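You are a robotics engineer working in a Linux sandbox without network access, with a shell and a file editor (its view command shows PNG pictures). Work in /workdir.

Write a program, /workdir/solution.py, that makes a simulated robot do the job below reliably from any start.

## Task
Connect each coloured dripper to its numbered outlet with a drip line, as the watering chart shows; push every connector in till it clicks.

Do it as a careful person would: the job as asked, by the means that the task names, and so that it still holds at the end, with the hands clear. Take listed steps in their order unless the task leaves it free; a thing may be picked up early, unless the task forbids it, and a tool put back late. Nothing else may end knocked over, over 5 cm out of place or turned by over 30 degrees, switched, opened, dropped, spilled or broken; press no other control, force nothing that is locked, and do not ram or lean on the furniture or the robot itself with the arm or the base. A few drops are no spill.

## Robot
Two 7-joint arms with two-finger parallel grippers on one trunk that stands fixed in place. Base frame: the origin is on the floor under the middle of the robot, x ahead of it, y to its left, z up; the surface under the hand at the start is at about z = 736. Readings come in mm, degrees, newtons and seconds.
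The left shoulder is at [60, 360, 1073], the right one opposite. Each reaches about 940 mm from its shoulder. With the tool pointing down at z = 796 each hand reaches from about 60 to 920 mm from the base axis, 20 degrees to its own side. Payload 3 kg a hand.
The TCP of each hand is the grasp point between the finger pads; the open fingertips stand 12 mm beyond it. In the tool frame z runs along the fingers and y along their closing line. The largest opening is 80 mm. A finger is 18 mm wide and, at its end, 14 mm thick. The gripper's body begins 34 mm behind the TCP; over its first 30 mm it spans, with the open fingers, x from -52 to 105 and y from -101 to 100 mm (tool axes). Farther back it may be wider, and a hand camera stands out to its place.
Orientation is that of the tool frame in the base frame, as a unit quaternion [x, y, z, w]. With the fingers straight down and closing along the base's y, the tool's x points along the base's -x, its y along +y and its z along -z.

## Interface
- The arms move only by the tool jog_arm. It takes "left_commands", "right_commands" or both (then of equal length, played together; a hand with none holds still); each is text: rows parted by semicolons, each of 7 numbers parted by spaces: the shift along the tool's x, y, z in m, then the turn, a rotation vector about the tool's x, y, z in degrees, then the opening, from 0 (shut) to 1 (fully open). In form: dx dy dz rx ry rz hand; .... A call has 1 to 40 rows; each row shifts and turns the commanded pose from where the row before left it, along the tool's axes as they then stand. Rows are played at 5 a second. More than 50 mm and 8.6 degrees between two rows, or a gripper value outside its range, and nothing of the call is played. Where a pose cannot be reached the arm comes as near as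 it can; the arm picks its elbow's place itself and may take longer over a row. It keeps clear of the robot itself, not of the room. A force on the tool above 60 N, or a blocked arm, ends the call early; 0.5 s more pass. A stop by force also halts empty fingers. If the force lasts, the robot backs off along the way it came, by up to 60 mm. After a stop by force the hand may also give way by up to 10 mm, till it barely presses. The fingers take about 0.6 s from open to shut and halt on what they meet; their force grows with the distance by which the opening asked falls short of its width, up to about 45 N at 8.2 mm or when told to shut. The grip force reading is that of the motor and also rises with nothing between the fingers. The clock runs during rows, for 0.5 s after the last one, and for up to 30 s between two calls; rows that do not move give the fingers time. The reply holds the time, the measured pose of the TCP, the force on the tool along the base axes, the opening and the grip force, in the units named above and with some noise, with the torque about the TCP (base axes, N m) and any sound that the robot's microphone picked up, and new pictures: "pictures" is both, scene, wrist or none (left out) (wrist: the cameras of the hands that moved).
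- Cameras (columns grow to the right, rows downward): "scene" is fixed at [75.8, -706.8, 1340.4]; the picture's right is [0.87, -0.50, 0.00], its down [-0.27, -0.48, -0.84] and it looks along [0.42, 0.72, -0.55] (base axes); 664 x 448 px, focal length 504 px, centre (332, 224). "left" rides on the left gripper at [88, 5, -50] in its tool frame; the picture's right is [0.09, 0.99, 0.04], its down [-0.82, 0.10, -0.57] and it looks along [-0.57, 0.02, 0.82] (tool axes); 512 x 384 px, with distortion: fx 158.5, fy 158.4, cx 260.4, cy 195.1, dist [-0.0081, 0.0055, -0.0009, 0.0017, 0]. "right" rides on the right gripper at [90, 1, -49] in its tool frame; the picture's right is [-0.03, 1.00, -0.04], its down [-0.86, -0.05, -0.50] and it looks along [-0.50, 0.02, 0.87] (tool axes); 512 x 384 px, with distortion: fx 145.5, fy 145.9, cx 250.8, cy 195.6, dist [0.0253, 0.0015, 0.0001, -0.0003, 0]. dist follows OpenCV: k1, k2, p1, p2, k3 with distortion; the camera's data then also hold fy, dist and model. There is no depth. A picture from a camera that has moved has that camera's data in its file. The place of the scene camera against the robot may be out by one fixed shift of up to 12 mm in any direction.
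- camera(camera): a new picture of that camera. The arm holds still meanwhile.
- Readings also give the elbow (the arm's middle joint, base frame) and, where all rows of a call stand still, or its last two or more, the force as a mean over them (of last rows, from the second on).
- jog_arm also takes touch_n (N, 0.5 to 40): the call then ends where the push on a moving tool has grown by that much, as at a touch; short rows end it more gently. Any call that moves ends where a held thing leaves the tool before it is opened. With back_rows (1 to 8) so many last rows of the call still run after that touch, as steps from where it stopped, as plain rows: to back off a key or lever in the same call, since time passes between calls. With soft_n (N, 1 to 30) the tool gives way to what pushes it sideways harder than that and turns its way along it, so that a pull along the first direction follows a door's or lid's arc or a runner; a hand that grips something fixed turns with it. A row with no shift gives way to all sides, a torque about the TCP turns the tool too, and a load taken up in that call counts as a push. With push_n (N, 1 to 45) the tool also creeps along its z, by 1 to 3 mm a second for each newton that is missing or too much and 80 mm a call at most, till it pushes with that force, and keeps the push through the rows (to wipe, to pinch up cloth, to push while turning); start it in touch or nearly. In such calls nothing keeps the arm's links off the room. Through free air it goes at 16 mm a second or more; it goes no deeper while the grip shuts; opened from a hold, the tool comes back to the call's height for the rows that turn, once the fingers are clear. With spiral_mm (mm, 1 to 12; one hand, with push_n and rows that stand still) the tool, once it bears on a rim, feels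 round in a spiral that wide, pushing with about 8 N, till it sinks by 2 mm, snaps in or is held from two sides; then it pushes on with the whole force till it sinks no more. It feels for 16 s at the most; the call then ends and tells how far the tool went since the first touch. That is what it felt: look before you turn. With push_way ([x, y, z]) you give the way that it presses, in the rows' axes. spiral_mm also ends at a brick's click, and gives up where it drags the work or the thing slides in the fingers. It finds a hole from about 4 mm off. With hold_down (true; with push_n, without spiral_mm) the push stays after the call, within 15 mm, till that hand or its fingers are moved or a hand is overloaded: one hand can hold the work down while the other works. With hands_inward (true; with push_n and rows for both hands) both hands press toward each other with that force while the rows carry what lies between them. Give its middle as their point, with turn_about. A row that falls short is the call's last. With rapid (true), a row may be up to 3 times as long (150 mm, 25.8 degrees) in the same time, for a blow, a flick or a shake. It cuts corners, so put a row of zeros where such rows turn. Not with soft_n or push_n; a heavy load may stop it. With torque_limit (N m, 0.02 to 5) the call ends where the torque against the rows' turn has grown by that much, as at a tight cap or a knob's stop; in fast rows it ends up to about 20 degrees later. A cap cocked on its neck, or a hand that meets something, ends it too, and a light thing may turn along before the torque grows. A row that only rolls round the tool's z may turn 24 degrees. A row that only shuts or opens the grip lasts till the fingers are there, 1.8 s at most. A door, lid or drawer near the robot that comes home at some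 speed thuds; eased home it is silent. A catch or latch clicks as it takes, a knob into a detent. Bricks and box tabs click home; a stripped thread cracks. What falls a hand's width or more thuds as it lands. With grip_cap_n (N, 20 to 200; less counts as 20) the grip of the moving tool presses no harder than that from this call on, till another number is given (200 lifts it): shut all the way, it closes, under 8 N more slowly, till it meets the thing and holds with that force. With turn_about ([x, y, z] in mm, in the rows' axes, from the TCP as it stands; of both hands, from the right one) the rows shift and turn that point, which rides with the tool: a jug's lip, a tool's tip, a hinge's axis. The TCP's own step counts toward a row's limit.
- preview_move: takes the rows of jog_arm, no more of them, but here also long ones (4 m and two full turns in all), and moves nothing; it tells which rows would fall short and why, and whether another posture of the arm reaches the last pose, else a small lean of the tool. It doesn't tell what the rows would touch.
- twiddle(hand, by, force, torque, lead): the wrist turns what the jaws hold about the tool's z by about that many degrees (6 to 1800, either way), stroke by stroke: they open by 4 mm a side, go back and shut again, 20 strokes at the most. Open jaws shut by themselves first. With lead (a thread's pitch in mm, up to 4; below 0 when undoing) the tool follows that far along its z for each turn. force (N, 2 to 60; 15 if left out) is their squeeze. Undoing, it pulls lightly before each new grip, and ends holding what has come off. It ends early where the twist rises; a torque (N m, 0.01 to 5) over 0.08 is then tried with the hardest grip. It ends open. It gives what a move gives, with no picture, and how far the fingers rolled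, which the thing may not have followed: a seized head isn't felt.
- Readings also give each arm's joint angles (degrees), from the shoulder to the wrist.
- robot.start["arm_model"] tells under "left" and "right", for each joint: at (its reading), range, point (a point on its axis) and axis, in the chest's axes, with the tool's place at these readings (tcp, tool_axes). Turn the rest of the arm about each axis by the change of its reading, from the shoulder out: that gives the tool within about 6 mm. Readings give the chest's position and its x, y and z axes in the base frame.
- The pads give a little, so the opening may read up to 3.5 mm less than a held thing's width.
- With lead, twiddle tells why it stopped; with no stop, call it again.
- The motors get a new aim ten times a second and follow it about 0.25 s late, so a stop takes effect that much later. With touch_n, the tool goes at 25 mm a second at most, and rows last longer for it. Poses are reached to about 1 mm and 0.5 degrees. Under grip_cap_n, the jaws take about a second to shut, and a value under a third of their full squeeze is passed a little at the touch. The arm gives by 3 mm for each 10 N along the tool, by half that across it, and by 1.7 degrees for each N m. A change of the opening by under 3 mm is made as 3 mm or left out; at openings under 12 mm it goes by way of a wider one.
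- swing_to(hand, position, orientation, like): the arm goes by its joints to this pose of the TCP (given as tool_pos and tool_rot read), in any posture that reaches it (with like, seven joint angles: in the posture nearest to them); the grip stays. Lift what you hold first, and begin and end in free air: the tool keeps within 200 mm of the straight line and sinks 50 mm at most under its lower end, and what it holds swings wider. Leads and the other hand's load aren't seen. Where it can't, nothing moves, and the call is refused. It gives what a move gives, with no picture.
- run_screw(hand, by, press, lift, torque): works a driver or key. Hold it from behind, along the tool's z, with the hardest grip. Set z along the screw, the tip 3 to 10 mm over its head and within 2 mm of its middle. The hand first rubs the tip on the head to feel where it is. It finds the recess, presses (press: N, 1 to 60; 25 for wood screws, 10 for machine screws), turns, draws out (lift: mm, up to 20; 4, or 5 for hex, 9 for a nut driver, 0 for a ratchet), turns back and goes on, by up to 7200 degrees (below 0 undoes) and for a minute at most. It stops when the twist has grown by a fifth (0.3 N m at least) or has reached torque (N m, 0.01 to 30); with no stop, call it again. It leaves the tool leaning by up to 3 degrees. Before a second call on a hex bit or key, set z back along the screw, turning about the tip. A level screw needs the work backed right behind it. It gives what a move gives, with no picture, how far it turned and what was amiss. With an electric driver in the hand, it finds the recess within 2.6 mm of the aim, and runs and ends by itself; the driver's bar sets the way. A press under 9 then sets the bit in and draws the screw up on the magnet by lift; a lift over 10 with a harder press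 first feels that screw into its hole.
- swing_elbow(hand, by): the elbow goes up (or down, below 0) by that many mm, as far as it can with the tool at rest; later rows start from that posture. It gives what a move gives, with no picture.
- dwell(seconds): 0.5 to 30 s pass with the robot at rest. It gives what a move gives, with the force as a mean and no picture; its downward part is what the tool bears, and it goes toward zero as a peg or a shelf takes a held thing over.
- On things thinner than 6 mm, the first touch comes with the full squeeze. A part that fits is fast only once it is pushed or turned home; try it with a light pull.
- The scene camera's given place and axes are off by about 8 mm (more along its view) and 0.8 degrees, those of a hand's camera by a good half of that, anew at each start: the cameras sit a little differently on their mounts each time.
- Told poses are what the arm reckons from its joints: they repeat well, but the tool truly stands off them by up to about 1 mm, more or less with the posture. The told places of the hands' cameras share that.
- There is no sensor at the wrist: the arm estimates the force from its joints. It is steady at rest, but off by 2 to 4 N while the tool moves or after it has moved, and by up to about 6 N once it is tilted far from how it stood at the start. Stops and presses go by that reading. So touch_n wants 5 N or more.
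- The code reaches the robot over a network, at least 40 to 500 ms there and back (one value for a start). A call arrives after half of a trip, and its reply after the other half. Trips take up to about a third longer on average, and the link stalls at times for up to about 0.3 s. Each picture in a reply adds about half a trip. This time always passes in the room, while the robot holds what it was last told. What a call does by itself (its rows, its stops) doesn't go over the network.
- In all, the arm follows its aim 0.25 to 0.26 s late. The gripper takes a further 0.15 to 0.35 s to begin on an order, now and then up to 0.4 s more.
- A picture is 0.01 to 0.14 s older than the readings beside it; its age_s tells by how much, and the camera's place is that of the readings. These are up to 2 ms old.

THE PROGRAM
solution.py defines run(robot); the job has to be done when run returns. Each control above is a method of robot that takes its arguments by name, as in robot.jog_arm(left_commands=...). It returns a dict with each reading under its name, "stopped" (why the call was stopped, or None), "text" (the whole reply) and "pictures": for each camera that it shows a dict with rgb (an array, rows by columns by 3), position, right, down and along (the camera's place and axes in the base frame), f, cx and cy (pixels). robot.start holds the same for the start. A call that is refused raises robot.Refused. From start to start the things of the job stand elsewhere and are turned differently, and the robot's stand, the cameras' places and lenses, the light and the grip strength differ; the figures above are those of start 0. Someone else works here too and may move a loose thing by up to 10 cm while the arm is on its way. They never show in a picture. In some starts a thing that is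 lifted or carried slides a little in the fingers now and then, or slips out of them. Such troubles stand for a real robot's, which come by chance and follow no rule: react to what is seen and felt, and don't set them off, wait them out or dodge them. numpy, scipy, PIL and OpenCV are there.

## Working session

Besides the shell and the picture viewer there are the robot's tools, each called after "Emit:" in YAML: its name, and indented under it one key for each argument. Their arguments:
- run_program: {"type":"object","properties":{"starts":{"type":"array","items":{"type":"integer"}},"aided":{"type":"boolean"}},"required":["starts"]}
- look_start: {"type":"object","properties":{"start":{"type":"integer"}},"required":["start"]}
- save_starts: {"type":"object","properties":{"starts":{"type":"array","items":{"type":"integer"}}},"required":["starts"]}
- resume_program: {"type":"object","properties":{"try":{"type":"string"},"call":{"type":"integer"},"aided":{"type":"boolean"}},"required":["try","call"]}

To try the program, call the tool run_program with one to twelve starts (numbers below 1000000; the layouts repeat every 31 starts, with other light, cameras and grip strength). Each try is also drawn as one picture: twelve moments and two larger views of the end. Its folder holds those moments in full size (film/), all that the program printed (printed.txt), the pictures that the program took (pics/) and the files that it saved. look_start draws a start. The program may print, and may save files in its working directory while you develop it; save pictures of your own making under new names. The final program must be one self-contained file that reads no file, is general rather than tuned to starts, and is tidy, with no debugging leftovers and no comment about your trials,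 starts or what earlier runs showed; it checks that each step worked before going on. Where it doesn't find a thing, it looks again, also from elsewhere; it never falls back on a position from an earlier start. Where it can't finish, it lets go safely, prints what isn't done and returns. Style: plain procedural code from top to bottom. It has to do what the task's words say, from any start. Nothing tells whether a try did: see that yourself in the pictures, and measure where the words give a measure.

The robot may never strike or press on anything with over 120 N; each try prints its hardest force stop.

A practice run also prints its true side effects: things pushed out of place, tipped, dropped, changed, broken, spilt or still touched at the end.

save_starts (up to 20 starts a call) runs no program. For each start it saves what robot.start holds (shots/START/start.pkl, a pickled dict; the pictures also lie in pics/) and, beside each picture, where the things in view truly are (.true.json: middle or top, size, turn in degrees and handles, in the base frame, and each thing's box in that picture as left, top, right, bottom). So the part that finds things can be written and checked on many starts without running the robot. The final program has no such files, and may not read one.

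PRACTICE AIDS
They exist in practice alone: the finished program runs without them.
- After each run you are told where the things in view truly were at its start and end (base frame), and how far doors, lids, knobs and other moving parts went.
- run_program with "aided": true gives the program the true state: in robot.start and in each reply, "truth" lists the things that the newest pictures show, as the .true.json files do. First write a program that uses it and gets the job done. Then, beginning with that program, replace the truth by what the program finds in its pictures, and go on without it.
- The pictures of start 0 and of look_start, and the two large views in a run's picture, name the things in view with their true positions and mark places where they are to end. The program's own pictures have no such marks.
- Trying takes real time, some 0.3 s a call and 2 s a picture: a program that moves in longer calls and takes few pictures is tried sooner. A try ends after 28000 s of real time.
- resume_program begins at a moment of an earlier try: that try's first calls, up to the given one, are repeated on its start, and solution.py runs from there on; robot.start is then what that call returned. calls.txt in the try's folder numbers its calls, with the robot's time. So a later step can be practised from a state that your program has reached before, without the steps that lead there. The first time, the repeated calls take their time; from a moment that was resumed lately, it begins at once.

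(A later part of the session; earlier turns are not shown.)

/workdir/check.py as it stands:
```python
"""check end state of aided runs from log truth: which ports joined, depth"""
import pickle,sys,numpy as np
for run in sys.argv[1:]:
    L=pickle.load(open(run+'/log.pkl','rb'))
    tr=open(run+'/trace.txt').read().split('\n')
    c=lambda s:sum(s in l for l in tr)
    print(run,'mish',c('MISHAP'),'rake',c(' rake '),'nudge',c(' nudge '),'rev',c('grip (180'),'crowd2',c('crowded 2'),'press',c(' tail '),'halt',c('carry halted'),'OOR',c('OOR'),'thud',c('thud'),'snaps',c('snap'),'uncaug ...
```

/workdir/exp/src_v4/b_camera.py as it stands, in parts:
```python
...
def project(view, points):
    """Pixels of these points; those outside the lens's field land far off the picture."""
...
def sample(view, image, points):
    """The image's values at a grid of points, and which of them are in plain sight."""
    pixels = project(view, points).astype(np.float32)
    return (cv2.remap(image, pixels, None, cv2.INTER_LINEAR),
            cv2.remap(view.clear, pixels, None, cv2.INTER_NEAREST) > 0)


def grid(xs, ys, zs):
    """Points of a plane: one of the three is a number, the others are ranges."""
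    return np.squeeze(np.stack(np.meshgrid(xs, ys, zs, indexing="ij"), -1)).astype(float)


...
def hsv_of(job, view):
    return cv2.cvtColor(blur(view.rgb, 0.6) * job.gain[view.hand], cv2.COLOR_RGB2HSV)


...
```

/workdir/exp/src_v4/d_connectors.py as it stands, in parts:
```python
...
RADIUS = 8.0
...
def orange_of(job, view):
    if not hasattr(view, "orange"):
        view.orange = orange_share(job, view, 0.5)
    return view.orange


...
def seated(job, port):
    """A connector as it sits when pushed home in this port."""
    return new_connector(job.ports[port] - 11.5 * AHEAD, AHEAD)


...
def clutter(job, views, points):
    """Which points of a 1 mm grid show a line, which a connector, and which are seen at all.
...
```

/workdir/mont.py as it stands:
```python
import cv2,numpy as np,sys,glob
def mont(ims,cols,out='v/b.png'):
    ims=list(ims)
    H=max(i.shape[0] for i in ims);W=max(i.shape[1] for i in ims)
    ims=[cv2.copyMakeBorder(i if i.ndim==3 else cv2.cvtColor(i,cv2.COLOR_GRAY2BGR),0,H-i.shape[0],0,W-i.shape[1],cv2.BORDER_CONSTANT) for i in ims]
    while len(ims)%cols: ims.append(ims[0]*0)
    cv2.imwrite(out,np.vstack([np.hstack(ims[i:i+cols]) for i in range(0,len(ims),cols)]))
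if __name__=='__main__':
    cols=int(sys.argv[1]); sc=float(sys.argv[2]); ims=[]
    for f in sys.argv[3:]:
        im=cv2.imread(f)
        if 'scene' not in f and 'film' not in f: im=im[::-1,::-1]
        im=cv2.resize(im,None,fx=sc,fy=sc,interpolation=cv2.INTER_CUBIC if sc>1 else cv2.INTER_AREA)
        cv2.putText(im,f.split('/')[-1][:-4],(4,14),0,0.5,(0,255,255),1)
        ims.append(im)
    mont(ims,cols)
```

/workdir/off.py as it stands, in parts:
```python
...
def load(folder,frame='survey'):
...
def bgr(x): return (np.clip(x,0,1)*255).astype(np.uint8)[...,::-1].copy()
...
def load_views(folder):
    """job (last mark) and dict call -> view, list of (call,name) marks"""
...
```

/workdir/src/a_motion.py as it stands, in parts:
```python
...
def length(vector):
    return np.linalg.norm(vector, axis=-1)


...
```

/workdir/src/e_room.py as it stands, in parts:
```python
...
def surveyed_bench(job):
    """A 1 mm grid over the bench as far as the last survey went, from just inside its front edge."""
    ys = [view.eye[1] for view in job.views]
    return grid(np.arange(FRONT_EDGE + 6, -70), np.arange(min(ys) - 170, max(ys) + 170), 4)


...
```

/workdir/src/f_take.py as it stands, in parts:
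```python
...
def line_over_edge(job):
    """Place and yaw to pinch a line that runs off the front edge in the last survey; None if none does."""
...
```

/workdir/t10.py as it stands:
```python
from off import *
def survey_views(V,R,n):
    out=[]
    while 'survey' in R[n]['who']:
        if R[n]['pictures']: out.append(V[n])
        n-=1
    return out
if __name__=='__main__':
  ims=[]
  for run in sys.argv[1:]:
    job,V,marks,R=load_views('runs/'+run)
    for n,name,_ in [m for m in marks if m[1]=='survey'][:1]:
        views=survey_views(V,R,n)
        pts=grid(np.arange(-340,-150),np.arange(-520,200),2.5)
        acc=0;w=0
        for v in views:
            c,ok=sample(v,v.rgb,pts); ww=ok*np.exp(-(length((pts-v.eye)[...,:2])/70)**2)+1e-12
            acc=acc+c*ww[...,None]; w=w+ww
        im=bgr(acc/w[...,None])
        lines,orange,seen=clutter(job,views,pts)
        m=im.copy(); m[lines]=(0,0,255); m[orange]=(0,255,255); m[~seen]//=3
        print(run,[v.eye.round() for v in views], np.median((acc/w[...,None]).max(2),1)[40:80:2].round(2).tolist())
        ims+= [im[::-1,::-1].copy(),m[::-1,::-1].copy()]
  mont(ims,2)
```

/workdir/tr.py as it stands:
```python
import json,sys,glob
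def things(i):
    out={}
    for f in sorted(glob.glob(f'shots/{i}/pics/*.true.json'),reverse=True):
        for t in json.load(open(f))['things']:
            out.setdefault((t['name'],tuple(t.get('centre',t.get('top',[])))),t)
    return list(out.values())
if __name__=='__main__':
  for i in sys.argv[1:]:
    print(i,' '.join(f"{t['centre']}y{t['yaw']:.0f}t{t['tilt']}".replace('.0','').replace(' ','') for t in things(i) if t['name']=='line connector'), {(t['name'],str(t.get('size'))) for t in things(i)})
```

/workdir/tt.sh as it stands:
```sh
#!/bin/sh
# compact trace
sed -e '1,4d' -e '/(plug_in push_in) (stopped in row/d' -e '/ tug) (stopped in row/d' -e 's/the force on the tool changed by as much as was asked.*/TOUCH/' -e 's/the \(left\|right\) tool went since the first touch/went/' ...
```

```bash
cd /workdir; python3 check.py runs/023_start[56]*; ./tt.sh runs/023_start51 210 | head -120
```

```text
runs/023_start51 mish 6 rake 5 nudge 0 rev 1 crowd2 6 press 0 halt 12 OOR 1 thud 3 snaps 1 uncaught 0  t1387.3 real 2204.04 cpu 65.88 pics 140
runs/023_start54 mish 1 rake 3 nudge 0 rev 3 crowd2 3 press 0 halt 0 OOR 1 thud 0 snaps 10 uncaught 0  t1720.8 real 2226.52 cpu 60.89 pics 201
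runs/023_start55 mish 1 rake 3 nudge 0 rev 1 crowd2 1 press 0 halt 0 OOR 1 thud 0 snaps 10 uncaught 0  t1445.5 real 1769.90 cpu 48.89 pics 175
runs/023_start57 mish 0 rake 4 nudge 0 rev 1 crowd2 4 press 1 halt 0 OOR 0 thud 0 snaps 10 uncaught 0  t1468.4 real 1897.01 cpu 54.07 pics 183
runs/023_start58 mish 2 rake 3 nudge 0 rev 3 crowd2 1 press 0 halt 0 OOR 13 thud 0 snaps 10 uncaught 0  t1598.7 real 1987.82 cpu 53.68 pics 215
runs/023_start59 mish 0 rake 3 nudge 0 rev 1 crowd2 2 press 0 halt 0 OOR 0 thud 0 snaps 10 uncaught 0  t1300.9 real 1834.51 cpu 55.90 pics 174
runs/023_start61 mish 0 rake 4 nudge 0 rev 1 crowd2 3 press 0 halt 0 OOR 0 thud 0 snaps 10 uncaught 0  t1331.4 real 1773.08 cpu 45.89 pics 185
#22 t47.9 parked left [ -9. -22. 17. 165. 11. 36. -0.]
#27 t57.6 parked right [-154. 9. 115. 147. -13. 37. -28.]
#29 t65.4 unwound right [ -4. -42. 2. 150. 1. 72. -3.]
#35 t75.7 survey right ([ -93 -385 8 -94 89] [-109 -127 9 -121 88] [-216 -150 7 -64 89] [ -27 -305 8 -74 90] [-25 -86 8 -94 89])
#35 t75.7 rake right [-25.3 -86.4 7.7] -93.90 at -16.82 -48.61 room 0.00
#38 t87.5 down [-0.7 -0.2 0.6] [ 0.1 -0.3 0.1]
#48 t103.6 survey right ([-216 -150 7 -64 90] [ -25 -305 8 -70 89] [ -91 -385 8 -94 89] [ -75 -88 8 -102 90] [-106 -136 8 -103 89])
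#48 t103.6 rake right [ -25.3 -305.1 7.7] -70.27 at -18.99 -269.24 room 9.00
#51 t114.1 down [0.1 0.5 0.4] [ 0.7 -0.4 1.5]
#61 t130.3 survey right ([-216 -150 7 -64 89] [ -91 -384 8 -94 89] [ -75 -88 8 -102 90] [ -63 -312 8 -74 89] [-105 -136 9 -104 88])
#61 t130.3 ===== red
#66 t139.5 survey right ([ -91 -384 8 -94 89] [-216 -150 7 -63 90] [ -75 -88 8 -102 91] [ -63 -312 7 -74 89] [-106 -136 8 -104 89])
#66 t139.5 ranked ((-106 (0 19) False -384) (-267 (0 19) False -150) (-281 None False -87) (-338 None False -312) (-163 None False -135))
#69 t149.2 grasp right [ -91. -384.4 7.6 -94.9 -1.3 90.9] crowded 0 grip (0 19) (TRUE [ 0.5 -0.4 -0.2])
#72 t155.4 down [-0.1 0.4 -0.4] [-0.1 -2. 0.8] [ 41. 30. -37. 159. 18. 0. 83.]
#73 t156.8 shut 15.00 31.20
#77 t165.8 spot [-113. 142.2 4. ] room 26.08 worth 20.18
#78 t174.2 .. (lift_clear carry) (heard: thud)
#91 t231.9 laid right [ 49. -3. -58. 165. -4. 0. 35.]
#94 t235.9 survey left ([-154 193 7 105 91] [-106 147 8 87 88])
#94 t235.9 ranked ((-180 (0 19) False 147))
#97 t244.9 grasp left [-105.5 147.3 7. 87.3 -0.9 91.4] crowded 0 grip (0 19) (TRUE [-0.2 0.1 0.4])
#100 t252.1 down [ 0.3 0.3 -0.3] [-2.2 -0.8 1. ] [107. 48. -53. 135. 46. 38. 105.]
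#101 t253.5 shut 15.00 31.30
#106 t266.4 tug left True 495.91 ([ 0.2 -5.6 0.2] [-0.1 2.8 -1.5])
#123 t295.8 in hand left [ 0. 0. -0.2] 2.29 1.00 15.00 (TRUE [ 1. -0.7 0.3])
#123 t295.8 tilt 0 16.74
#126 t309.7 .. (plug_in push) (went: [8.5, 0.8, 0.6] heard: snap stopped in row 14 (left hand): it sank and bears again, or is held from two sides
#126 t309.7 pushed [-15.3 385.2 7.5] [-2.7 -2.1 0.9] 15.00
#132 t317.6 seen in red [-2.2 -0.5 0.1] 0.48 (TRUE [2.7 0.3 0.3])
#133 t318.8 seen in red [-1.3 -0.2 0.1] 0.47 (TRUE [ 1.7 -0. 0.3])
#134 t320.0 seen in red [-1.7 -0.1 0.1] 0.50 (TRUE [ 2.2 -0.1 0.2])
#134 t320.0 MISHAP red the connector did not stay in port red
#140 t326.4 parked left [ 7. -20. -0. 165. -1. 36. 8.]
#140 t326.4 spot [-171. 71.1 4. ] room 32.98 worth 20.29
#143 t344.0 .. (lift_clear carry) (stopped in row 14 (right hand): TOUCH
#143 t344.0 carry halted (([-79.8 54.5 425.4] [-79.9 51.3 432.5] [ 2. 5.6 -8.3]))
#146 t349.6 .. (lift_clear carry) (stopped in row 5 (right hand): TOUCH
#146 t349.6 carry halted (([-81.1 82.4 480.6] [-79.9 132.1 602.5] [ 1.6 7.6 -12.2]))
#147 t351.6 .. (lift_clear carry) (stopped in row 3 (right hand): TOUCH
#147 t351.6 carry halted (([-81. 95.9 492.9] [-79.9 132.1 602.5] [ 2.5 7.7 -14.4]))
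#148 t353.4 .. (lift_clear carry) (heard: thud, thud stopped in row 3 (right hand): the held thing left the tool
#148 t353.4 opening right 0.00
#148 t353.4 MISHAP red the right hand has no proper hold of its connector
#154 t365.2 parked right [ 37. -14. -76. 147. -21. 39. -23.]
#156 t369.5 unwound right [ -4. -42. 2. 150. 1. 72. -4.]
#162 t380.0 survey right ([-216 -150 7 -64 89] [ -97 -158 8 -100 90] [ -72 -90 8 -100 90] [ -55 -336 7 -73 89])
#162 t380.0 ranked ((-267 (0 19) False -150) (-169 None False -157) (-282 None False -89) (-214 None False -336))
#162 t380.0 rake right [ -97.2 -158. 8.1] -99.70 at -72.87 -120.58 room 9.00
#165 t389.6 .. (rake touch_down) (stopped in row 7 (right hand): TOUCH
#165 t389.6 down [-0.2 -0.7 3. ] [-0.4 -2.9 0.1]
#175 t406.4 survey right ([-216 -151 7 -64 90] [-111 -88 8 -106 90] [-156 -152 8 -109 89] [ -56 -325 7 -61 89])
#175 t406.4 ranked ((-267 (0 19) False -150) (-282 None False -88) (152 (0 19) False -151) (-211 None False -324))
#178 t417.6 grasp right [-155.9 -152. 7.3 -108.9 -2.1 90.7] crowded 0 grip (0 19) (TRUE [-0.1 -0. 0.1])
#181 t424.5 down [ 0.4 0.2 -0.1] [-0.7 -0.2 0.3] [-71. -45. 123. 154. 64. 35. 100.]
#182 t426.1 shut 15.00 31.10
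#185 t433.2 spot [-167. 136.5 4. ] room 23.00 worth 22.53
#199 t490.6 laid right [ 27. -7. -41. 166. -14. 9. 41.]
#203 t495.5 survey left ([-141 201 8 94 91] [-171 137 8 97 89])
#203 t495.5 ranked ((-456 (180 0) False 136))
#210 t503.5 survey left ([-87 431 8 87 90] [-171 137 8 94 90] [-141 201 8 93 91] [-211 375 7 117 90] [-10 386 38 5 78])
#216 t515.5 grasp left [-170.9 137. 6.9 95.2 6. 92.3] crowded 2 grip (180 0) (TRUE [0.1 0.1 0.4])
#219 t521.8 down [ 0.6 -0.5 -0.1] [-1.1 -0.5 1.7] [ 36. 23. 7. 152. -26. 6. -16.]
#220 t523.0 shut 15.00 30.90
#221 t525.5 spot [-141. 349.7 4. ] room 44.28 worth 27.72
#242 t559.9 survey left ([-142 366 11 77 89] [-86 431 8 87 90] [-138 200 8 91 89] [-213 374 8 118 85])
#242 t559.9 ranked ((-507 (0 19) False 365) (-1517 (0 19) False 373))
#250 t571.8 grasp left [-142. 366.3 12.2 77.1 2.2 91.8] crowded 2 grip (0 19) (TRUE [0.7 0.6 0.2])
#253 t578.0 down [-0.3 0.4 0.8] [-0.3 -1.4 0.1] [-97. -28. 134. 168. 19. 2. 98.]
#254 t579.5 shut 14.60 31.30
#256 t582.4 spot [-124. 440.3 4. ] room 28.00 worth 24.23
#273 t607.1 survey left ([-86 431 8 87 90] [-125 442 8 77 90] [-213 374 8 118 84] [ -5 385 27 0 72])
#273 t607.1 ranked ((-691 None False 430) (138 (0 19) False 442))
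#282 t619.5 grasp left [-124.4 442.8 7.2 76.9 -2.2 91.8] crowded 0 grip (0 19) (TRUE [-0.1 0.9 0.2])
#285 t626.4 down [-0.4 -0.1 0.1] [-0.3 -1.1 1.8] [-127. -26. 143. 169. 7. -9. 89.]
#286 t627.6 shut 15.00 30.60
#296 t643.9 tug left True 500.10 ([ 0.5 -3.1 0.5] [-0.1 3. -1. ])
#310 t663.8 in hand left [-0. 0. 0.4] 2.78 1.00 15.00 (TRUE [ 2.1 -0.1 -0.2])
#310 t663.8 tilt 0 16.29
#312 t666.9 .. (plug_in carry) (stopped in row 2 (left hand): TOUCH
#312 t666.9 carry halted (([-35.4 383.8 61.5] [-32.7 384.6 47.3] [-0.9 -2.5 3.7]))
#313 t668.0 .. (plug_in carry) (stopped in row 1 (left hand): TOUCH
#313 t668.0 carry halted (([-35.6 384.1 61.4] [-32.7 384.6 47.3] [-0.4 -1.3 3.9]))
#314 t669.1 .. (plug_in carry) (stopped in row 1 (left hand): TOUCH
#314 t669.1 carry halted (([-35.4 384.1 61.3] [-32.7 384.6 47.3] [-1. -1.3 4.7]))
#314 t669.1 MISHAP red a hand could not bring its connector where it should go
#321 t681.9 .. (park withdraw) (heard: thud)
#335 t697.8 parked left [-150. 23. 152. 165. -17. 37. 19.]
#342 t710.1 unwound left [ 22. -38. -0. 148. 0. 71. 22.]
#348 t716.0 spot [-214. 217.8 4. ] room 27.00 worth 4.56
#362 t772.7 laid right [ 36. -14. -39. 168. -22. 24. 58.]
#367 t779.4 survey left ([-218 213 8 84 89] [-204 377 8 110 91] [-138 200 8 92 89])
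#367 t779.4 ranked ((-387 (0 19) False 212) (-1473 (0 19) False 200))
#375 t790.6 grasp left [-217.8 213.2 7. 83.1 -3. 91.2] crowded 2 grip (0 19) (TRUE [-0.2 0.5 0.4])
#378 t796.7 down [-0.2 -0.1 0.3] [-1.5 -1.9 0.7] [-55. -38. 127. 157. 60. 27. 97.]
#379 t798.1 shut 14.60 30.90
#380 t800.6 spot [-151. 424.6 4. ] room 49.04 worth 27.89
#400 t833.3 survey left ([-203 379 8 106 90] [-86 431 8 87 90] [-149 430 8 65 91] [ -6 385 30 -1 73])
#400 t833.3 ranked ((-1587 (0 19) False 378) (-1247 None False 430) (-173 (0 19) False 429))
#408 t845.0 grasp left [-149.3 430. 7.3 63.9 -1.6 92.6] crowded 2 grip (0 19) (TRUE [0.7 0.9 0.1])
#411 t852.6 down [-0.1 -0.2 0.4] [-1.8 -1. 0.8] [-76. -55. 126. 162. 108. 29. 12.]
#412 t854.0 shut 14.30 30.80
#414 t857.1 spot [-116. 444.3 4. ] room 20.00 worth 4.64
#431 t880.3 survey left ([-79 430 8 83 90] [-203 378 8 107 89] [-116 445 8 56 91] [ -6 384 30 0 73])
#431 t880.3 ranked ((-750 None False 430) (183 (0 19) False 444))
#442 t894.5 grasp left [-115.6 445.1 7.4 55.3 -1.2 92.1] crowded 0 grip (0 19) (TRUE [ 0.2 0.5 -0. ])
#445 t901.5 down [-0.1 0.3 0.3] [ 0.2 -1.7 2.2] [-133. -28. 146. 170. 4. -20. 69.]
#446 t902.9 shut 14.60 30.60
#453 t916.0 tug left True 498.58 ([-1.6 -5.7 0.5] [-0.4 2. -0.5])
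#462 t930.9 in hand left [0. 0. 0.] 2.29 1.00 14.60 (TRUE [ 1.7 -0.3 -0.1])
#462 t930.9 tilt 0 16.55
#464 t933.9 .. (plug_in carry) (stopped in row 2 (left hand): TOUCH
#464 t933.9 carry halted (([-34.8 383.7 62. ] [-32.1 384.6 47.6] [-0.3 -1.7 2.9]))
#465 t935.0 .. (plug_in carry) (stopped in row 1 (left hand): TOUCH
#465 t935.0 carry halted (([-34.6 383.9 62. ] [-32.1 384.6 47.6] [-1.9 -1.1 5.4]))
#466 t936.0 .. (plug_in carry) (stopped in row 1 (left hand): TOUCH
#466 t936.0 carry halted (([-34.7 383.9 62. ] [-32.1 384.6 47.6] [-2.3 -1.3 4.8]))
#466 t936.0 MISHAP red a hand could not bring its connector where it should go
#487 t964.6 parked left [-140. 25. 141. 164. -25. 39. 25.]
#494 t977.0 unwound left [ 22. -38. 0. 147. -0. 71. 22.]
```

View /workdir/runs/023_start51/film.png

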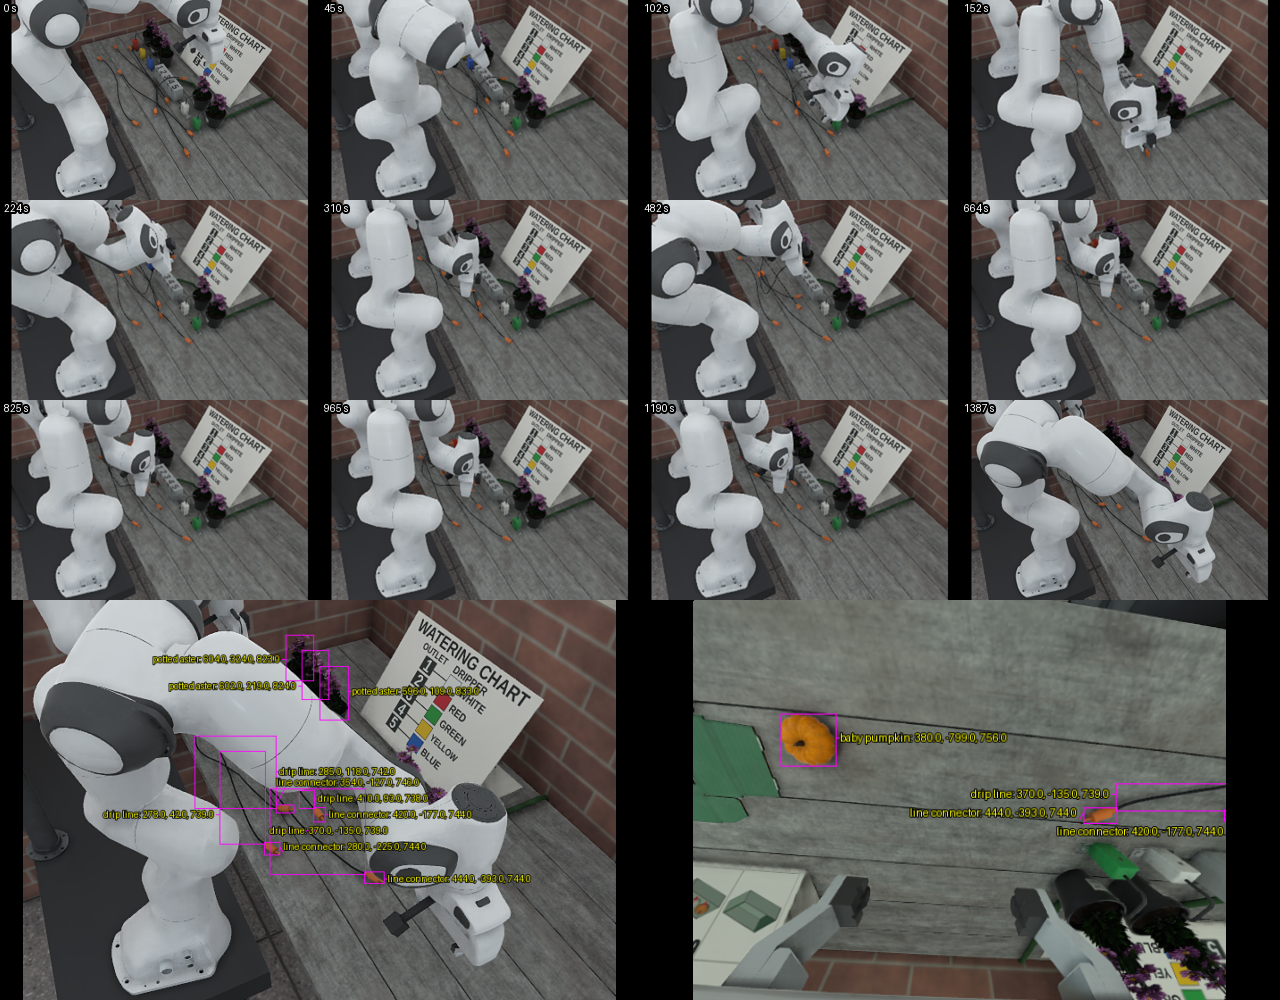

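```bash
cd /workdir && for r in runs/019* runs/02[123]*; do [ -f $r/trace.txt ] && echo $r $(grep "seen in" $r/trace.txt | sed 's/.*seen in \([a-z0-9]*\) \[.*\] \([0-9.-]*\) .*/\2:\1/' | sort | head -4) " force" $(grep " shut" $r/trace.txt | head -1 | awk '{print $5}'); done
cat > t12.py <<'E'
from off import *
job,V,marks,R=load_views('runs/023_start51')
ims=[]
home=seated(job,'red')
print(job.gain)
for n in (132,133,134):
    v=V[n]; p=project(v,home.centre).astype(int)
    def crop(im): return cv2.resize(im[p[1]-45:p[1]+45,p[0]-45:p[0]+45][::-1,::-1],None,fx=4,fy=4,interpolation=cv2.INTER_NEAREST)
    hsv=hsv_of(job,v)
    ims+=[crop(bgr(v.rgb*1.5)),crop(bgr(np.dstack([orange_of(job,v)]*3)))]
    print(hsv[p[1]-20:p[1]+40:3,p[0]].T.round(2).tolist())
mont(ims,4)
E
python3 t12.py | sed 's/\([0-9]\.[0-9][0-9]\)[0-9]*/\1/g'
```

```text
runs/019_start33 0.74:yellow 0.79:yellow 0.83:blue 0.83:blue  force 36.10
runs/019_start34 0.81:blue 0.82:blue 0.83:4 0.83:yellow  force 58.90
runs/019_start35 0.80:blue 0.81:blue 0.83:red 0.84:red  force 30.00
runs/019_start42 0.79:yellow 0.79:yellow 0.83:blue 0.83:blue  force 51.80
runs/019_start52 0.79:blue 0.79:yellow 0.80:blue 0.80:yellow  force 64.10
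runs/019_start53 0.72:yellow 0.72:yellow 0.82:blue 0.82:blue  force 54.60
runs/021_start32 0.80:blue 0.80:yellow 0.80:yellow 0.81:blue  force 68.40
runs/021_start37 0.62:red 0.64:red 0.81:1 0.83:blue  force 39.10
runs/021_start38 0.81:2 0.81:blue 0.83:blue 0.83:yellow  force 58.40
runs/021_start40 0.79:blue 0.80:blue 0.81:yellow 0.81:yellow  force 63.30
runs/021_start41 0.50:yellow 0.52:yellow 0.59:red 0.73:red  force 29.90
runs/021_start65 0.76:2 0.76:3 0.76:4 0.77:3  force 61.20
runs/022_start122 0.80:1 0.82:4 0.82:red 0.83:yellow  force 37.20
runs/022_start31 0.77:yellow 0.78:blue 0.79:blue 0.79:yellow  force 49.40
runs/022_start45 0.80:yellow 0.80:yellow 0.81:blue 0.81:blue  force 64.90
runs/022_start46 0.71:red 0.73:red 0.82:2 0.84:1  force 51.80
runs/022_start48 0.63:red 0.76:2 0.79:4 0.79:4  force 42.10
runs/022_start49 0.61:yellow 0.62:yellow 0.77:red 0.77:red  force 64.00
runs/022_start50 0.79:red 0.80:4 0.80:red 0.80:red  force 65.80
runs/022_start75 0.67:red 0.68:red 0.79:1 0.79:2  force 53.30
runs/023_start51 0.47:red 0.48:red 0.50:red  force 31.20
runs/023_start54 0.73:3 0.75:4 0.77:5 0.77:5  force 48.10
runs/023_start55 0.82:blue 0.84:4 0.84:4 0.84:5  force 21.50
runs/023_start57 0.85:blue 0.85:yellow 0.85:yellow 0.86:4  force 60.90
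runs/023_start58 0.80:4 0.81:4 0.82:5 0.83:3  force 52.70
runs/023_start59 0.77:red 0.79:red 0.83:blue 0.84:blue  force 35.50
runs/023_start61 0.72:2 0.73:4 0.74:2 0.74:5  force 66.00
{'left': array([1., 1., 1.], dtype=float32), 'right': array([1., 1., 1.], dtype=float32)}
[[20.70, 22.5, 22.36, 21.84, 22.20, 21.63, 21.11, 21.04, 20.79, 20.60, 20.26, 19.47, 17.34, 14.36, 10.60, 9.22, 7.07, 6.78, 6.15, 5.80], [0.67, 0.72, 0.70, 0.73, 0.77, 0.68, 0.68, 0.66, 0.66, 0.68, 0.66, 0.64, 0.66, 0.77, 0.88, 0.83, 0.74, 0.70, 0.68, 0.68], [0.44, 0.50, 0.50, 0.49, 0.46, 0.52, 0.52, 0.52, 0.52, 0.52, 0.51, 0.46, 0.37, 0.30, 0.28, 0.34, 0.43, 0.43, 0.43, 0.41]]
[[22.12, 23.72, 23.34, 23.62, 23.46, 21.95, 21.57, 21.84, 21.48, 21.21, 21.22, 21.54, 19.48, 17.11, 10.80, 9.27, 7.05, 6.11, 6.32, 6.26], [0.68, 0.76, 0.75, 0.77, 0.81, 0.68, 0.69, 0.68, 0.69, 0.69, 0.68, 0.69, 0.73, 0.81, 0.87, 0.83, 0.75, 0.69, 0.68, 0.68], [0.46, 0.50, 0.50, 0.5, 0.44, 0.52, 0.52, 0.52, 0.52, 0.51, 0.52, 0.5, 0.44, 0.34, 0.31, 0.36, 0.43, 0.44, 0.43, 0.40]]
[[21.79, 22.19, 22.17, 21.90, 22.65, 20.61, 20.93, 20.56, 20.35, 21.34, 20.21, 20.0, 19.25, 15.72, 10.85, 9.28, 7.42, 5.84, 6.71, 6.5], [0.67, 0.69, 0.70, 0.70, 0.77, 0.68, 0.68, 0.67, 0.67, 0.68, 0.68, 0.68, 0.69, 0.81, 0.89, 0.83, 0.75, 0.70, 0.69, 0.68], [0.50, 0.55, 0.51, 0.50, 0.47, 0.50, 0.50, 0.50, 0.50, 0.5, 0.50, 0.49, 0.44, 0.34, 0.31, 0.36, 0.44, 0.46, 0.46, 0.44]]
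```

View /workdir/v/b.png

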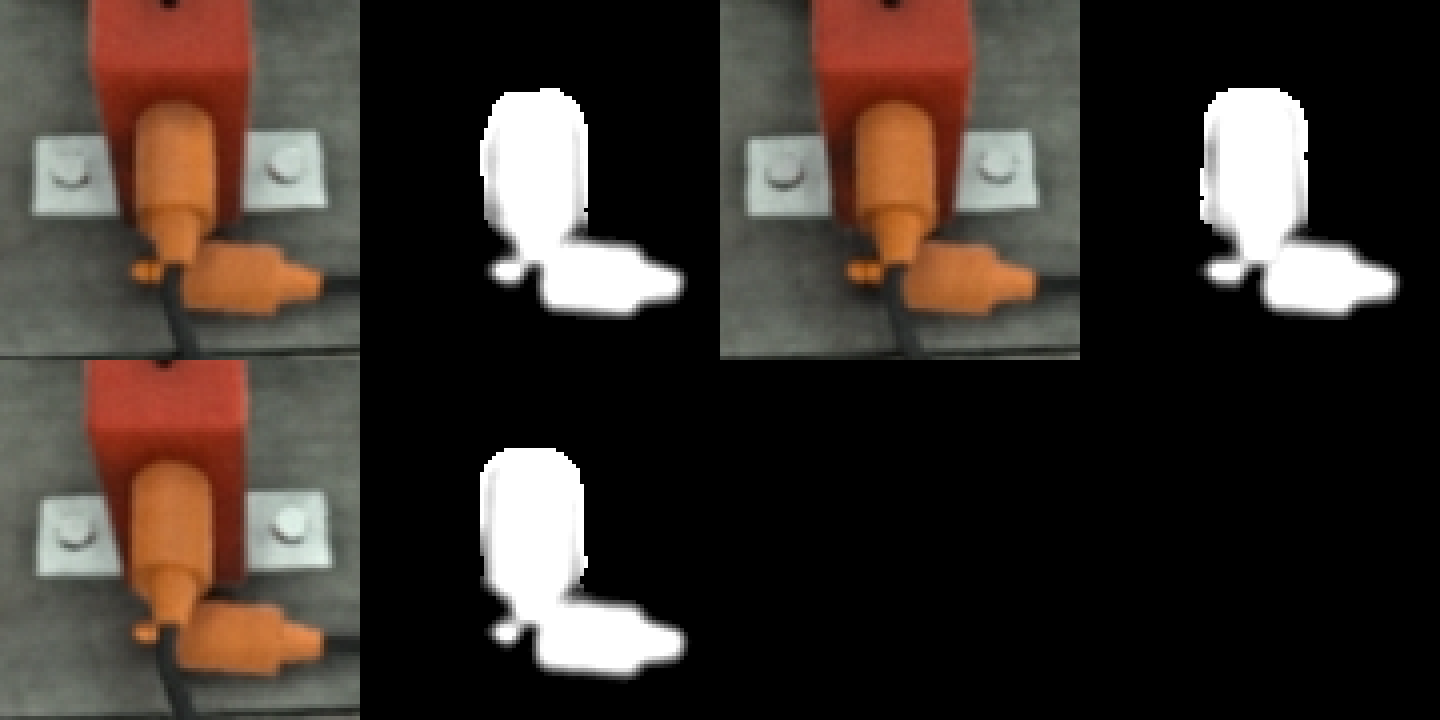

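```bash
cd /workdir && cat > t13.py <<'E'
from off import *
def gap_in(job,view,port):
    x, y, z = job.ports[port]
    gaps = np.arange(-3, 30, 0.25)
    orange, _ = sample(view, orange_of(job, view), grid(x - gaps, y + np.arange(-2, 3), z + RADIUS))
    body = ndimage.binary_opening(orange.mean(1) > 0.5, np.ones(48))
    return (gaps[body][0] if body.any() else 99.), orange.mean(1)[20:80].min()
err=[];empty=[]
for run in sorted(glob.glob('runs/019*')+glob.glob('runs/02[123]*')):
    if not os.path.exists(run+'/log.pkl'): continue
    job,V,marks,R=load_views(run)
    out=[]
    for n,name,_ in [m for m in marks if m[1]=='seated']:
        v=V[n]
        T=[(np.array(t['centre'])-job.origin)@job.axes for t in v.truth or [] if t['name']=='line connector']
        for port in job.ports:
            dy=abs(job.ports[port][1]-v.eye[1])
            if dy>110: continue
            g,lo=gap_in(job,v,port)
            t=[t for t in T if length((t-seated(job,port).centre)*[0.5,1,1])<8]
            if t and dy<20:
                tg=job.ports[port][0]-t[0][0]-12.5
                err.append((g-tg,g,tg,lo,run[5:],n,port))
            elif not t: empty.append((g,run[5:],n,port))
e=np.array([x[:4] for x in err]); print(len(e),np.percentile(e[:,0],[0,1,10,50,90,99,100]),np.percentile(e[e[:,2]<1,1],[0,1,10,50,90,99,100]))
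print([(round(x[1],1),round(x[2],1)) for x in err if x[2]>=1 or x[1]>1.5])
print(sorted([(round(float(x[3]),2),)+x[4:] for x in err if x[2]<1])[:6])
print(len(empty),sorted(empty,key=lambda x:x[0])[:12])
E
python3 t13.py | sed 's/np.float64//g'; for s in 023_start58 022_start50 023_start54 023_start55; do echo $s; ./tt.sh runs/$s 170 | grep "OOR\|MISH"; done
```

```text
534 [-3.1 -2.2 -0.5  0.8  1.9  2.8  3.3] [-3.  -3.  -1.5 -0.2  1.   2.   2.5]
[((4.2), (2.5)), ((2.2), (-0.1)), ((2.0), (-0.2)), ((1.8), (-0.7)), ((2.5), (-0.2)), ((0.0), (1.5)), ((1.0), (1.3)), ((2.0), (2.3)), ((-0.8), (1.1)), ((1.2), (1.5)), ((1.2), (1.9)), ((1.8), (1.0)), ((2.0), (-1.3)), ((1.8), (-0.0)), ((2.0), (2.9)), ((1.8), (-0.1)), ((0.8), (1.9)), ((2.2), (2.1)), ((1.5), (1.2)), ((1.2), (1.2)), ((2.5), (-0.6)), ((2.0), (1.2)), ((-1.8), (1.1)), ((1.0), (1.4)), ((1.8), (1.5)), ((1.8), (1.4)), ((1.8), (-0.4)), ((1.2), (2.1)), ((2.8), (1.9)), ((0.5), (1.0)), ((2.2), (0.6)), ((1.2), (1.1)), ((1.8), (-0.1)), ((1.8), (-0.1))]
[(0.26, '022_start49', 636, 'blue'), (0.3, '019_start35', 680, 'blue'), (0.42, '023_start54', 725, 'green'), (0.47, '019_start34', 453, 'white'), (0.57, '019_start35', 389, 'blue'), (0.67, '019_start35', 681, 1)]
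327 [(99.0, '019_start33', 155, 'yellow'), (99.0, '019_start33', 171, 1), (99.0, '019_start33', 171, 3), (99.0, '019_start33', 171, 4), (99.0, '019_start33', 183, 1), (99.0, '019_start33', 183, 3), (99.0, '019_start33', 183, 4), (99.0, '019_start33', 283, 'blue'), (99.0, '019_start33', 296, 3), (99.0, '019_start33', 296, 5), (99.0, '019_start33', 390, 1), (99.0, '019_start33', 403, 3)]
023_start58
#88 t218.6 .. (take grasp) (right hand OOR: row 12 (row 12: joint 1, 3, 7 at its end (1 is at the shoulder); short by 6.0 mm and)
#88 t218.6 MISHAP red a connector is out of reach
#540 t1336.1 .. (set_aside withdraw) (right hand OOR: row 7 (row 7: joint 6, 7 at its end (1 is at the shoulder); short by 3.0 mm and 4.0 )
#542 t1338.1 .. (look_down look_from) (right hand OOR: row 1 (row 1: joint 6, 7 at its end (1 is at the shoulder); short by 23.0 mm and 7.0)
#543 t1339.2 .. (look_down look_from) (right hand OOR: row 1 (row 1: joint 6, 7 at its end (1 is at the shoulder); short by 11.0 mm and 7.0)
#544 t1340.3 .. (look_down look_from) (right hand OOR: row 1 (row 1: joint 6, 7 at its end (1 is at the shoulder); short by 15.0 mm and 7.0)
#545 t1341.4 .. (look_down look_from) (right hand OOR: row 1 (row 1: joint 6, 7 at its end (1 is at the shoulder); short by 24.0 mm and 7.0)
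#546 t1342.5 .. (look_down look_from) (right hand OOR: row 1 (row 1: joint 6, 7 at its end (1 is at the shoulder); short by 33.0 mm and 6.0)
#547 t1345.9 .. (look_down look_from) (right hand OOR: row 1 (row 1: joint 6, 7 at its end (1 is at the shoulder); short by 5.0 mm and 6.0 )
#548 t1347.0 .. (look_down look_from) (right hand OOR: row 1 (row 1: joint 6, 7 at its end (1 is at the shoulder); short by 6.0 mm and 6.0 )
#549 t1348.9 .. (take grasp) (right hand OOR: row 3 (row 3: joint 6, 7 at its end (1 is at the shoulder); short by 2.0 mm and 4.0 )
#549 t1348.9 MISHAP green a connector is out of reach
#551 t1351.4 .. (park withdraw) (right hand OOR: row 1 (row 1: joint 6, 7 at its end (1 is at the shoulder); short by 10.0 mm and 7.0)
#553 t1353.6 .. (lay_down park) (right hand OOR: row 2 (row 2: joint 6, 7 at its end (1 is at the shoulder); short by 30.0 mm and 2.0)
#555 t1355.6 .. (park unwind) (right hand OOR: row 1 (row 1: joint 6, 7 at its end (1 is at the shoulder); short by 34.0 mm and 2.0)
022_start50
#231 t582.8 .. (plug_in push) (left hand OOR: row 14 (row 14: joint 1 at its end (1 is at the shoulder); short by 0.0 mm and 0.0 de went: [6.9, 1.5, 0.0])
#235 t587.9 .. (plug_in push) (left hand OOR: row 2 (row 2: joint 1 at its end (1 is at the shoulder); short by 0.0 mm and 0.0 degr)
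#240 t595.7 .. (look_down look_from) (left hand OOR: row 1 (row 1: joint 6, 7 at its end (1 is at the shoulder); short by 1.0 mm and 7.0 d)
#249 t610.2 .. (press_home let_go) (left hand OOR: row 3 (row 3: joint 6, 7 at its end (1 is at the shoulder); short by 11.0 mm and 1.0 )
#250 t611.6 .. (look_down look_from) (left hand OOR: row 1 (row 1: joint 6, 7 at its end (1 is at the shoulder); short by 18.0 mm and 8.0 )
#252 t612.9 .. (park withdraw) (left hand OOR: row 1 (row 1: joint 6, 7 at its end (1 is at the shoulder); short by 19.0 mm and 1.0 )
#253 t613.9 .. (park withdraw) (left hand OOR: row 1 (row 1: joint 6, 7 at its end (1 is at the shoulder); short by 19.0 mm and 3.0 )
#255 t615.8 .. (connect_once park) (left hand OOR: row 1 (row 1: joint 6, 7 at its end (1 is at the shoulder); short by 22.0 mm and 2.0 )
#257 t617.8 .. (park unwind) (left hand OOR: row 1 (row 1: joint 6, 7 at its end (1 is at the shoulder); short by 30.0 mm and 1.0 )
023_start54
#445 t988.4 .. (take grasp) (left hand OOR: row 1 (row 1: joint 3, 7 at its end (1 is at the shoulder); short by 4.0 mm and 4.0 d)
#445 t988.4 MISHAP blue a connector is out of reach
023_start55
#420 t1094.7 .. (take grasp) (right hand OOR: row 9 (row 9: joint 4, 7 at its end (1 is at the shoulder); short by 8.0 mm and 7.0 )
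#420 t1094.7 MISHAP white a connector is out of reach
```

```bash
cd /workdir && cat kin.py | head -60; python3 - <<'E'
import pickle,glob,numpy as np,collections
cnt=collections.Counter(); ex=collections.defaultdict(list)
for run in sorted(glob.glob('runs/02[23]*')):
    try: L=pickle.load(open(run+'/log.pkl','rb'))
    except: continue
    log=[r for k,r in L if k=='reply']
    prev=None
    for n,r in enumerate(log):
        if 'left_joint angles' not in r: continue
        if prev:
            for h in('left','right'):
                a,b=np.array(prev[h+'_joint angles']),np.array(r[h+'_joint angles'])
                if abs(a[2])<90<=abs(b[2]):
                    w=[w for w in r['who'] if w not in('move','play')][-2:]
                    key=(h,)+tuple(w); cnt[key]+=1; ex[key].append((run[5:],n,a.round().astype(int).tolist(),b.round().astype(int).tolist()))
        prev=r
for k,c in cnt.most_common():
    print(c,k)
    for e in ex[k][:3]: print('    ',*e)
E
```

```text
from off import *
from tr import things
def chain(model,q):
    R=np.eye(3);t=np.zeros(3);pts=[];axs=[]
    rots=Rotation.from_rotvec(np.array(model['axis'])*np.radians(q-np.array(model['at']))[:,None]).as_matrix()
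    for p,a,r in zip(np.array(model['point']),np.array(model['axis']),rots):
        pts.append(R@p+t);axs.append(R@a)
        t=t+R@(p-r@p);R=R@r
    return R@np.array(model['tcp'])+t+[0,0,1073],R@np.array(model['tool_axes']).T,np.array(pts)+[0,0,1073],np.array(axs)
def ik(model,pose,q0,margin=4):
    lo,hi=np.array(model['range']).T
    def res(q):
        p,R,pts,_=chain(model,q)
        return np.r_[p-pose[0],3*turn_between(R,pose[1]),0.004*(pts[3,2]-1400),0.001*(q-q0)]
    f=least_squares(res,np.clip(q0,lo+margin+1,hi-margin-1),bounds=(lo+margin,hi-margin),max_nfev=60,ftol=1e-4)
    return (f.x,chain(model,f.x)[2][3]) if length(f.fun[:6])<1 else None
def layout(i):
    F=pickle.load(open('frames.pkl','rb'))
    o,ex,ey=F[i]; T=things(i)
    lines=[t for t in T if t['name']=='drip line']; out=[]
    for t in T:
        if t['name']!='line connector': continue
        c=np.array(t['centre']); ks=[np.array(k) for l in lines for k in l.get('corners',[]) if 17<np.linalg.norm(np.array(k)-c)<24]
        if not ks: continue
        a=(c-ks[0])[:2]
        out.append(dict(c=c,yaw=np.degrees(np.arctan2(a[1],a[0])),rel=np.array([(c[:2]-o)@ex,(c[:2]-o)@ey]),ryaw=np.degrees(np.arctan2(a@ey,a@ex))))
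    return o,np.degrees(np.arctan2(ex[1],ex[0])),sorted(out,key=lambda d:-d['rel'][1])
M=pickle.load(open('shots/0/start.pkl','rb'))['arm_model']
def analytic(hand,pose,q7s=np.arange(-204,116,3.0)):
    """all (q7, elbow, q4,q5,q6) for the pose"""
    S=np.array([60,SIDE[hand]*360,1073.]); p,R=pose; out=[]
    top=p-207.2*R[:,2]
    for q7 in q7s:
        a=np.radians(q7); f=-R[:,0]*np.cos(a)-R[:,1]*np.sin(a)   # direction wrist centre -> top
        W=top-88*f; n=np.cross(-R[:,2],f)      # joint 6 axis
        d=length(W-S)
        l1,l2=np.hypot(316,82.5),np.hypot(384,82.5)
        c=(l1*l1+l2*l2-d*d)/(2*l1*l2)
        if abs(c)>1: continue
        q4=180-np.degrees(np.arccos(c))+14.63+12.13
        if q4>171: continue
        b=np.arccos((l2*l2+d*d-l1*l1)/(2*l2*d)); ang=b+np.radians(12.13)
        u=(S-W)/d; up=u-(u@n)*n
        if np.cos(ang)>length(up): continue
        for sg in (1,-1):
            g=sg*np.arccos(np.cos(ang)/length(up)); fa=unit(up)*np.cos(g)+np.cross(n,unit(up))*np.sin(g)  # wrist -> back along forearm
            side=unit(fa-(fa@u)*u); E=W+l2*(u*np.cos(b)+side*np.sin(b))
            n4=np.cross(u,side)
            q5=np.degrees(np.arctan2(np.cross(n4,n)@fa,n4@n))
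            q6=np.degrees(np.arctan2(-fa@f,-fa@R[:,2]))
            ua=Rotation.from_rotvec(-n4*np.radians(14.63)).apply(unit(E-S))
            q2=np.degrees(np.arccos(ua[2]))
            if abs(q5)<160 and -29<q6<175 and q2<95: out.append((q7,E,q4,q5,q6,q2))
    return out
if __name__=='__main__':
    q=np.array([86,48,-37,97,20,53,114.]); p,R,pts,_=chain(M['left'],q); print(pts[3],analytic('left',(p,R),[114]))
    for i in list(range(31))+[48,51,5000]:
        try: o,yaw,L=layout(i)
        except KeyError: continue
        if not L: continue
37 ('right', 'take', 'grasp')
     022_start122 189 [85, -3, -71, 155, 6, 40, 20] [-63, -34, 109, 157, 41, 35, 110]
     022_start122 367 [-27, 4, 20, 148, 0, 43, 5] [-99, -18, 113, 164, -2, 16, 115]
     022_start122 417 [3, -5, -6, 159, 2, 40, 6] [-58, -54, 108, 167, 79, 40, 58]
9 ('left', 'take', 'grasp')
     022_start50 210 [83, -10, -73, 160, -6, 37, 28] [-63, -23, 112, 165, 30, 23, 115]
     023_start51 250 [-35, -20, 64, 173, -2, 21, 106] [-78, -18, 106, 171, -9, 10, 114]
     023_start51 282 [-56, -25, 77, 174, 21, 15, 76] [-97, -22, 116, 172, 12, 1, 85]
7 ('left', 'read_chart', 'look_from')
     022_start46 14 [81, 31, -37, 139, 52, 0, 0] [138, 17, -110, 151, 45, 18, -30]
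     022_start46 16 [125, 29, -88, 142, 42, 24, -1] [141, 18, -126, 153, 55, 26, -67]
     022_start50 14 [94, 36, -48, 141, 60, 5, 6] [147, 24, -118, 157, 47, 19, -23]
6 ('right', 'share_line', 'lay_out')
     022_start31 147 [18, -34, -19, 163, -23, 28, 43] [103, -11, -131, 152, -4, 6, 16]
     022_start31 239 [14, -28, -23, 164, -35, 8, 48] [107, -18, -137, 142, -18, 11, 25]
     022_start45 181 [11, -32, -15, 164, -43, 16, 70] [101, -9, -130, 154, -11, 5, 30]
5 ('right', 'lift_clear', 'carry')
     022_start122 74 [84, 7, -80, 166, 29, 15, 23] [134, 37, -132, 159, 41, 38, -20]
     022_start48 371 [71, 13, -63, 158, 35, 19, 16] [141, 31, -132, 160, 47, 21, -25]
     022_start49 320 [52, 13, -52, 159, 40, 16, 4] [134, 28, -135, 160, 43, 25, -31]
5 ('right', 'look_down', 'look_from')
     023_start51 47 [82, 16, -71, 134, 20, 73, -4] [99, 12, -99, 144, 10, 69, -10]
     023_start51 66 [82, -18, -84, 144, -17, 70, 14] [94, -21, -106, 133, -25, 75, 6]
     023_start58 87 [-87, 10, 88, 156, -12, 39, 20] [-103, 11, 92, 157, -18, 40, 14]
4 ('right', 'rake', 'withdraw')
     022_start122 52 [117, 29, -87, 164, 83, 17, -36] [109, 34, -93, 155, 56, 42, -21]
     023_start51 54 [84, 42, -60, 152, 112, 29, -75] [123, 22, -96, 169, 94, 15, -62]
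     023_start55 39 [125, 39, -85, 161, 83, 27, -28] [115, 39, -90, 152, 60, 47, -18]
4 ('right', 'plug_in', 'carry')
     022_start122 428 [-74, -14, 73, 166, 37, 23, 10] [-120, -19, 146, 152, 34, -3, 7]
     023_start55 444 [-72, -14, 70, 165, 35, 24, 6] [-125, -16, 151, 155, 28, -5, 6]
     023_start57 478 [-56, -14, 59, 169, 33, 22, 7] [-115, -15, 143, 159, 6, -8, 26]
4 ('right', 'set_aside', 'withdraw')
     022_start49 415 [101, 34, -81, 158, 42, 30, 72] [97, 5, -94, 157, 12, 24, -1]
     023_start55 261 [93, 29, -53, 162, 90, 22, -135] [120, 24, -98, 161, 49, 32, -111]
     023_start57 299 [130, 56, -86, 156, 57, 52, 77] [129, 26, -98, 158, 47, 35, -11]
3 ('right', 'share_line', 'carry')
     022_start48 114 [-79, -4, 85, 160, 12, 21, 36] [-89, -5, 102, 158, 15, 22, 40]
     022_start48 323 [-112, 13, 73, 154, -20, 9, 26] [-105, 2, 106, 160, -6, 21, 48]
     023_start55 312 [-64, -18, 80, 163, 43, 26, 17] [-94, -18, 114, 155, 44, 24, 22]
3 ('left', 'find_ports', 'look_from')
     022_start75 9 [1, 0, 9, 140, 10, 64, 14] [-103, -27, 118, 152, 122, 13, -88]
     023_start51 9 [12, -1, 11, 141, 12, 63, 17] [-73, -42, 109, 157, 118, 25, -68]
     023_start59 9 [14, -3, 4, 143, 10, 64, 14] [-80, -34, 108, 157, 119, 21, -80]
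3 ('left', 'set_aside', 'withdraw')
     023_start51 553 [-43, -38, 86, 172, 50, 30, 69] [-52, -36, 90, 168, 47, 28, 68]
     023_start54 423 [-34, -26, 72, 171, 56, 30, -106] [-69, -16, 94, 159, 40, 26, -103]
     023_start59 180 [135, 43, -87, 158, 54, 44, 83] [138, 17, -103, 160, 36, 29, 3]
2 ('right', 'plug_in_alone', 'lay_out')
     022_start49 556 [-3, -37, 22, 163, 0, 22, 2] [-87, -14, 121, 141, -13, 15, 19]
     023_start54 663 [1, -35, 23, 165, -2, 8, 0] [-79, -12, 118, 141, -15, 14, 16]
2 ('left', 'withdraw', 'raise_elbow')
     022_start50 205 [116, 48, -88, 152, 69, 52, -18] [122, 8, -100, 158, 20, 25, 15]
     023_start61 183 [122, 48, -89, 155, 70, 52, -20] [137, 9, -111, 161, 20, 24, 13]
2 ('right', 'read_chart', 'look_from')
     023_start51 14 [-63, 17, 50, 150, -130, 7, 111] [-101, 39, 115, 160, -70, 33, 49]
     023_start58 14 [-51, 18, 34, 145, -129, 5, 115] [-102, 32, 107, 154, -67, 29, 46]
2 ('right', 'tug', 'carry')
     023_start55 512 [69, 11, -79, 163, 36, 18, -2] [84, 14, -99, 162, 36, 25, -8]
     023_start59 508 [75, 5, -86, 167, 18, 16, 6] [88, 11, -105, 164, 25, 23, -6]
2 ('right', 'park', 'unwind')
     023_start58 28 [-128, 12, 85, 142, -20, 38, -20] [-136, 48, 138, 144, -31, 78, 27]
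     023_start58 299 [-125, 8, 82, 142, -12, 37, -26] [-137, 47, 138, 143, -30, 78, 26]
1 ('right', 'lay_out', 'raise_elbow')
     022_start48 218 [-118, 14, 87, 158, -50, 9, 62] [-120, 10, 90, 160, -39, 6, 54]
1 ('right', 'take_second_end', 'tug')
     022_start48 234 [-120, 11, 90, 160, -39, 7, 54] [-120, 11, 90, 160, -38, 7, 54]
1 ('right', 'connect_once', 'park')
     022_start49 167 [69, 20, -32, 130, 20, 34, 29] [52, -8, -91, 144, -13, 37, -21]
1 ('left', 'tug', 'carry')
     022_start50 367 [84, 13, -56, 159, 37, 19, 39] [114, 4, -94, 162, 14, 20, 53]
1 ('left', 'plug_in', 'carry')
     023_start51 460 [-75, -4, 88, 169, 13, 6, 21] [-143, -9, 151, 168, -3, -11, 18]
1 ('left', 'rake', 'touch_down')
     023_start51 596 [-47, -5, 61, 173, 35, 6, -21] [-84, -25, 109, 165, 85, 21, -56]
1 ('left', 'set_aside', 'carry')
     023_start54 418 [13, -1, 14, 172, 2, 9, -66] [-52, -16, 90, 170, 59, 19, -109]
1 ('left', 'look_down', 'look_from')
     023_start54 431 [-70, -9, 88, 156, 21, 25, 4] [-102, -20, 115, 131, 27, 66, -1]
1 ('right', 'rake', 'touch_down')
     023_start57 455 [-7, -2, 3, 142, -2, 70, -3] [-87, -29, 113, 157, 87, 22, -53]
1 ('right', 'set_aside', 'carry')
     023_start58 238 [-120, 6, 88, 162, 18, 3, -2] [-130, 0, 112, 163, 3, 17, 22]
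1 ('right', 'take', 'raise_elbow')
     023_start59 425 [107, 37, -83, 163, 73, 40, -10] [106, 11, -90, 168, 39, 18, 11]
```

```bash
cd /workdir && cat > t14.py <<'E'
from t10 import *
ims=[]
for run,n in (('022_start48',32),('022_start48',172),('022_start122',32)):
    job,V,marks,R=load_views('runs/'+run)
    job.views=survey_views(V,R,n)
    pts=surveyed_bench(job)
    acc=0;w=0
    for v in job.views:
        c,ok=sample(v,v.rgb,pts); ww=ok*np.exp(-(length((pts-v.eye)[...,:2])/70)**2)+1e-12
        acc=acc+c*ww[...,None]; w=w+ww
    im=bgr(acc/w[...,None])
    lines,orange,seen=clutter(job,job.views,pts)
    m=im.copy(); m[lines]=(0,0,255); m[orange]=(0,255,255); m[~seen]//=3
    r=line_over_edge(job); print(r)
    if r: m[length(pts-r[0])<3]=(255,0,0)
    ims+=[m[::-1,::-1].copy()]
mont(ims,1)
E
python3 t14.py
```

```text
(array([-224. , -150.3,    4. ]), np.int64(-45))
(array([-224. , -150.5,    4. ]), np.int64(-45))
(array([-215.,   19.,    4.]), np.int64(30))
```

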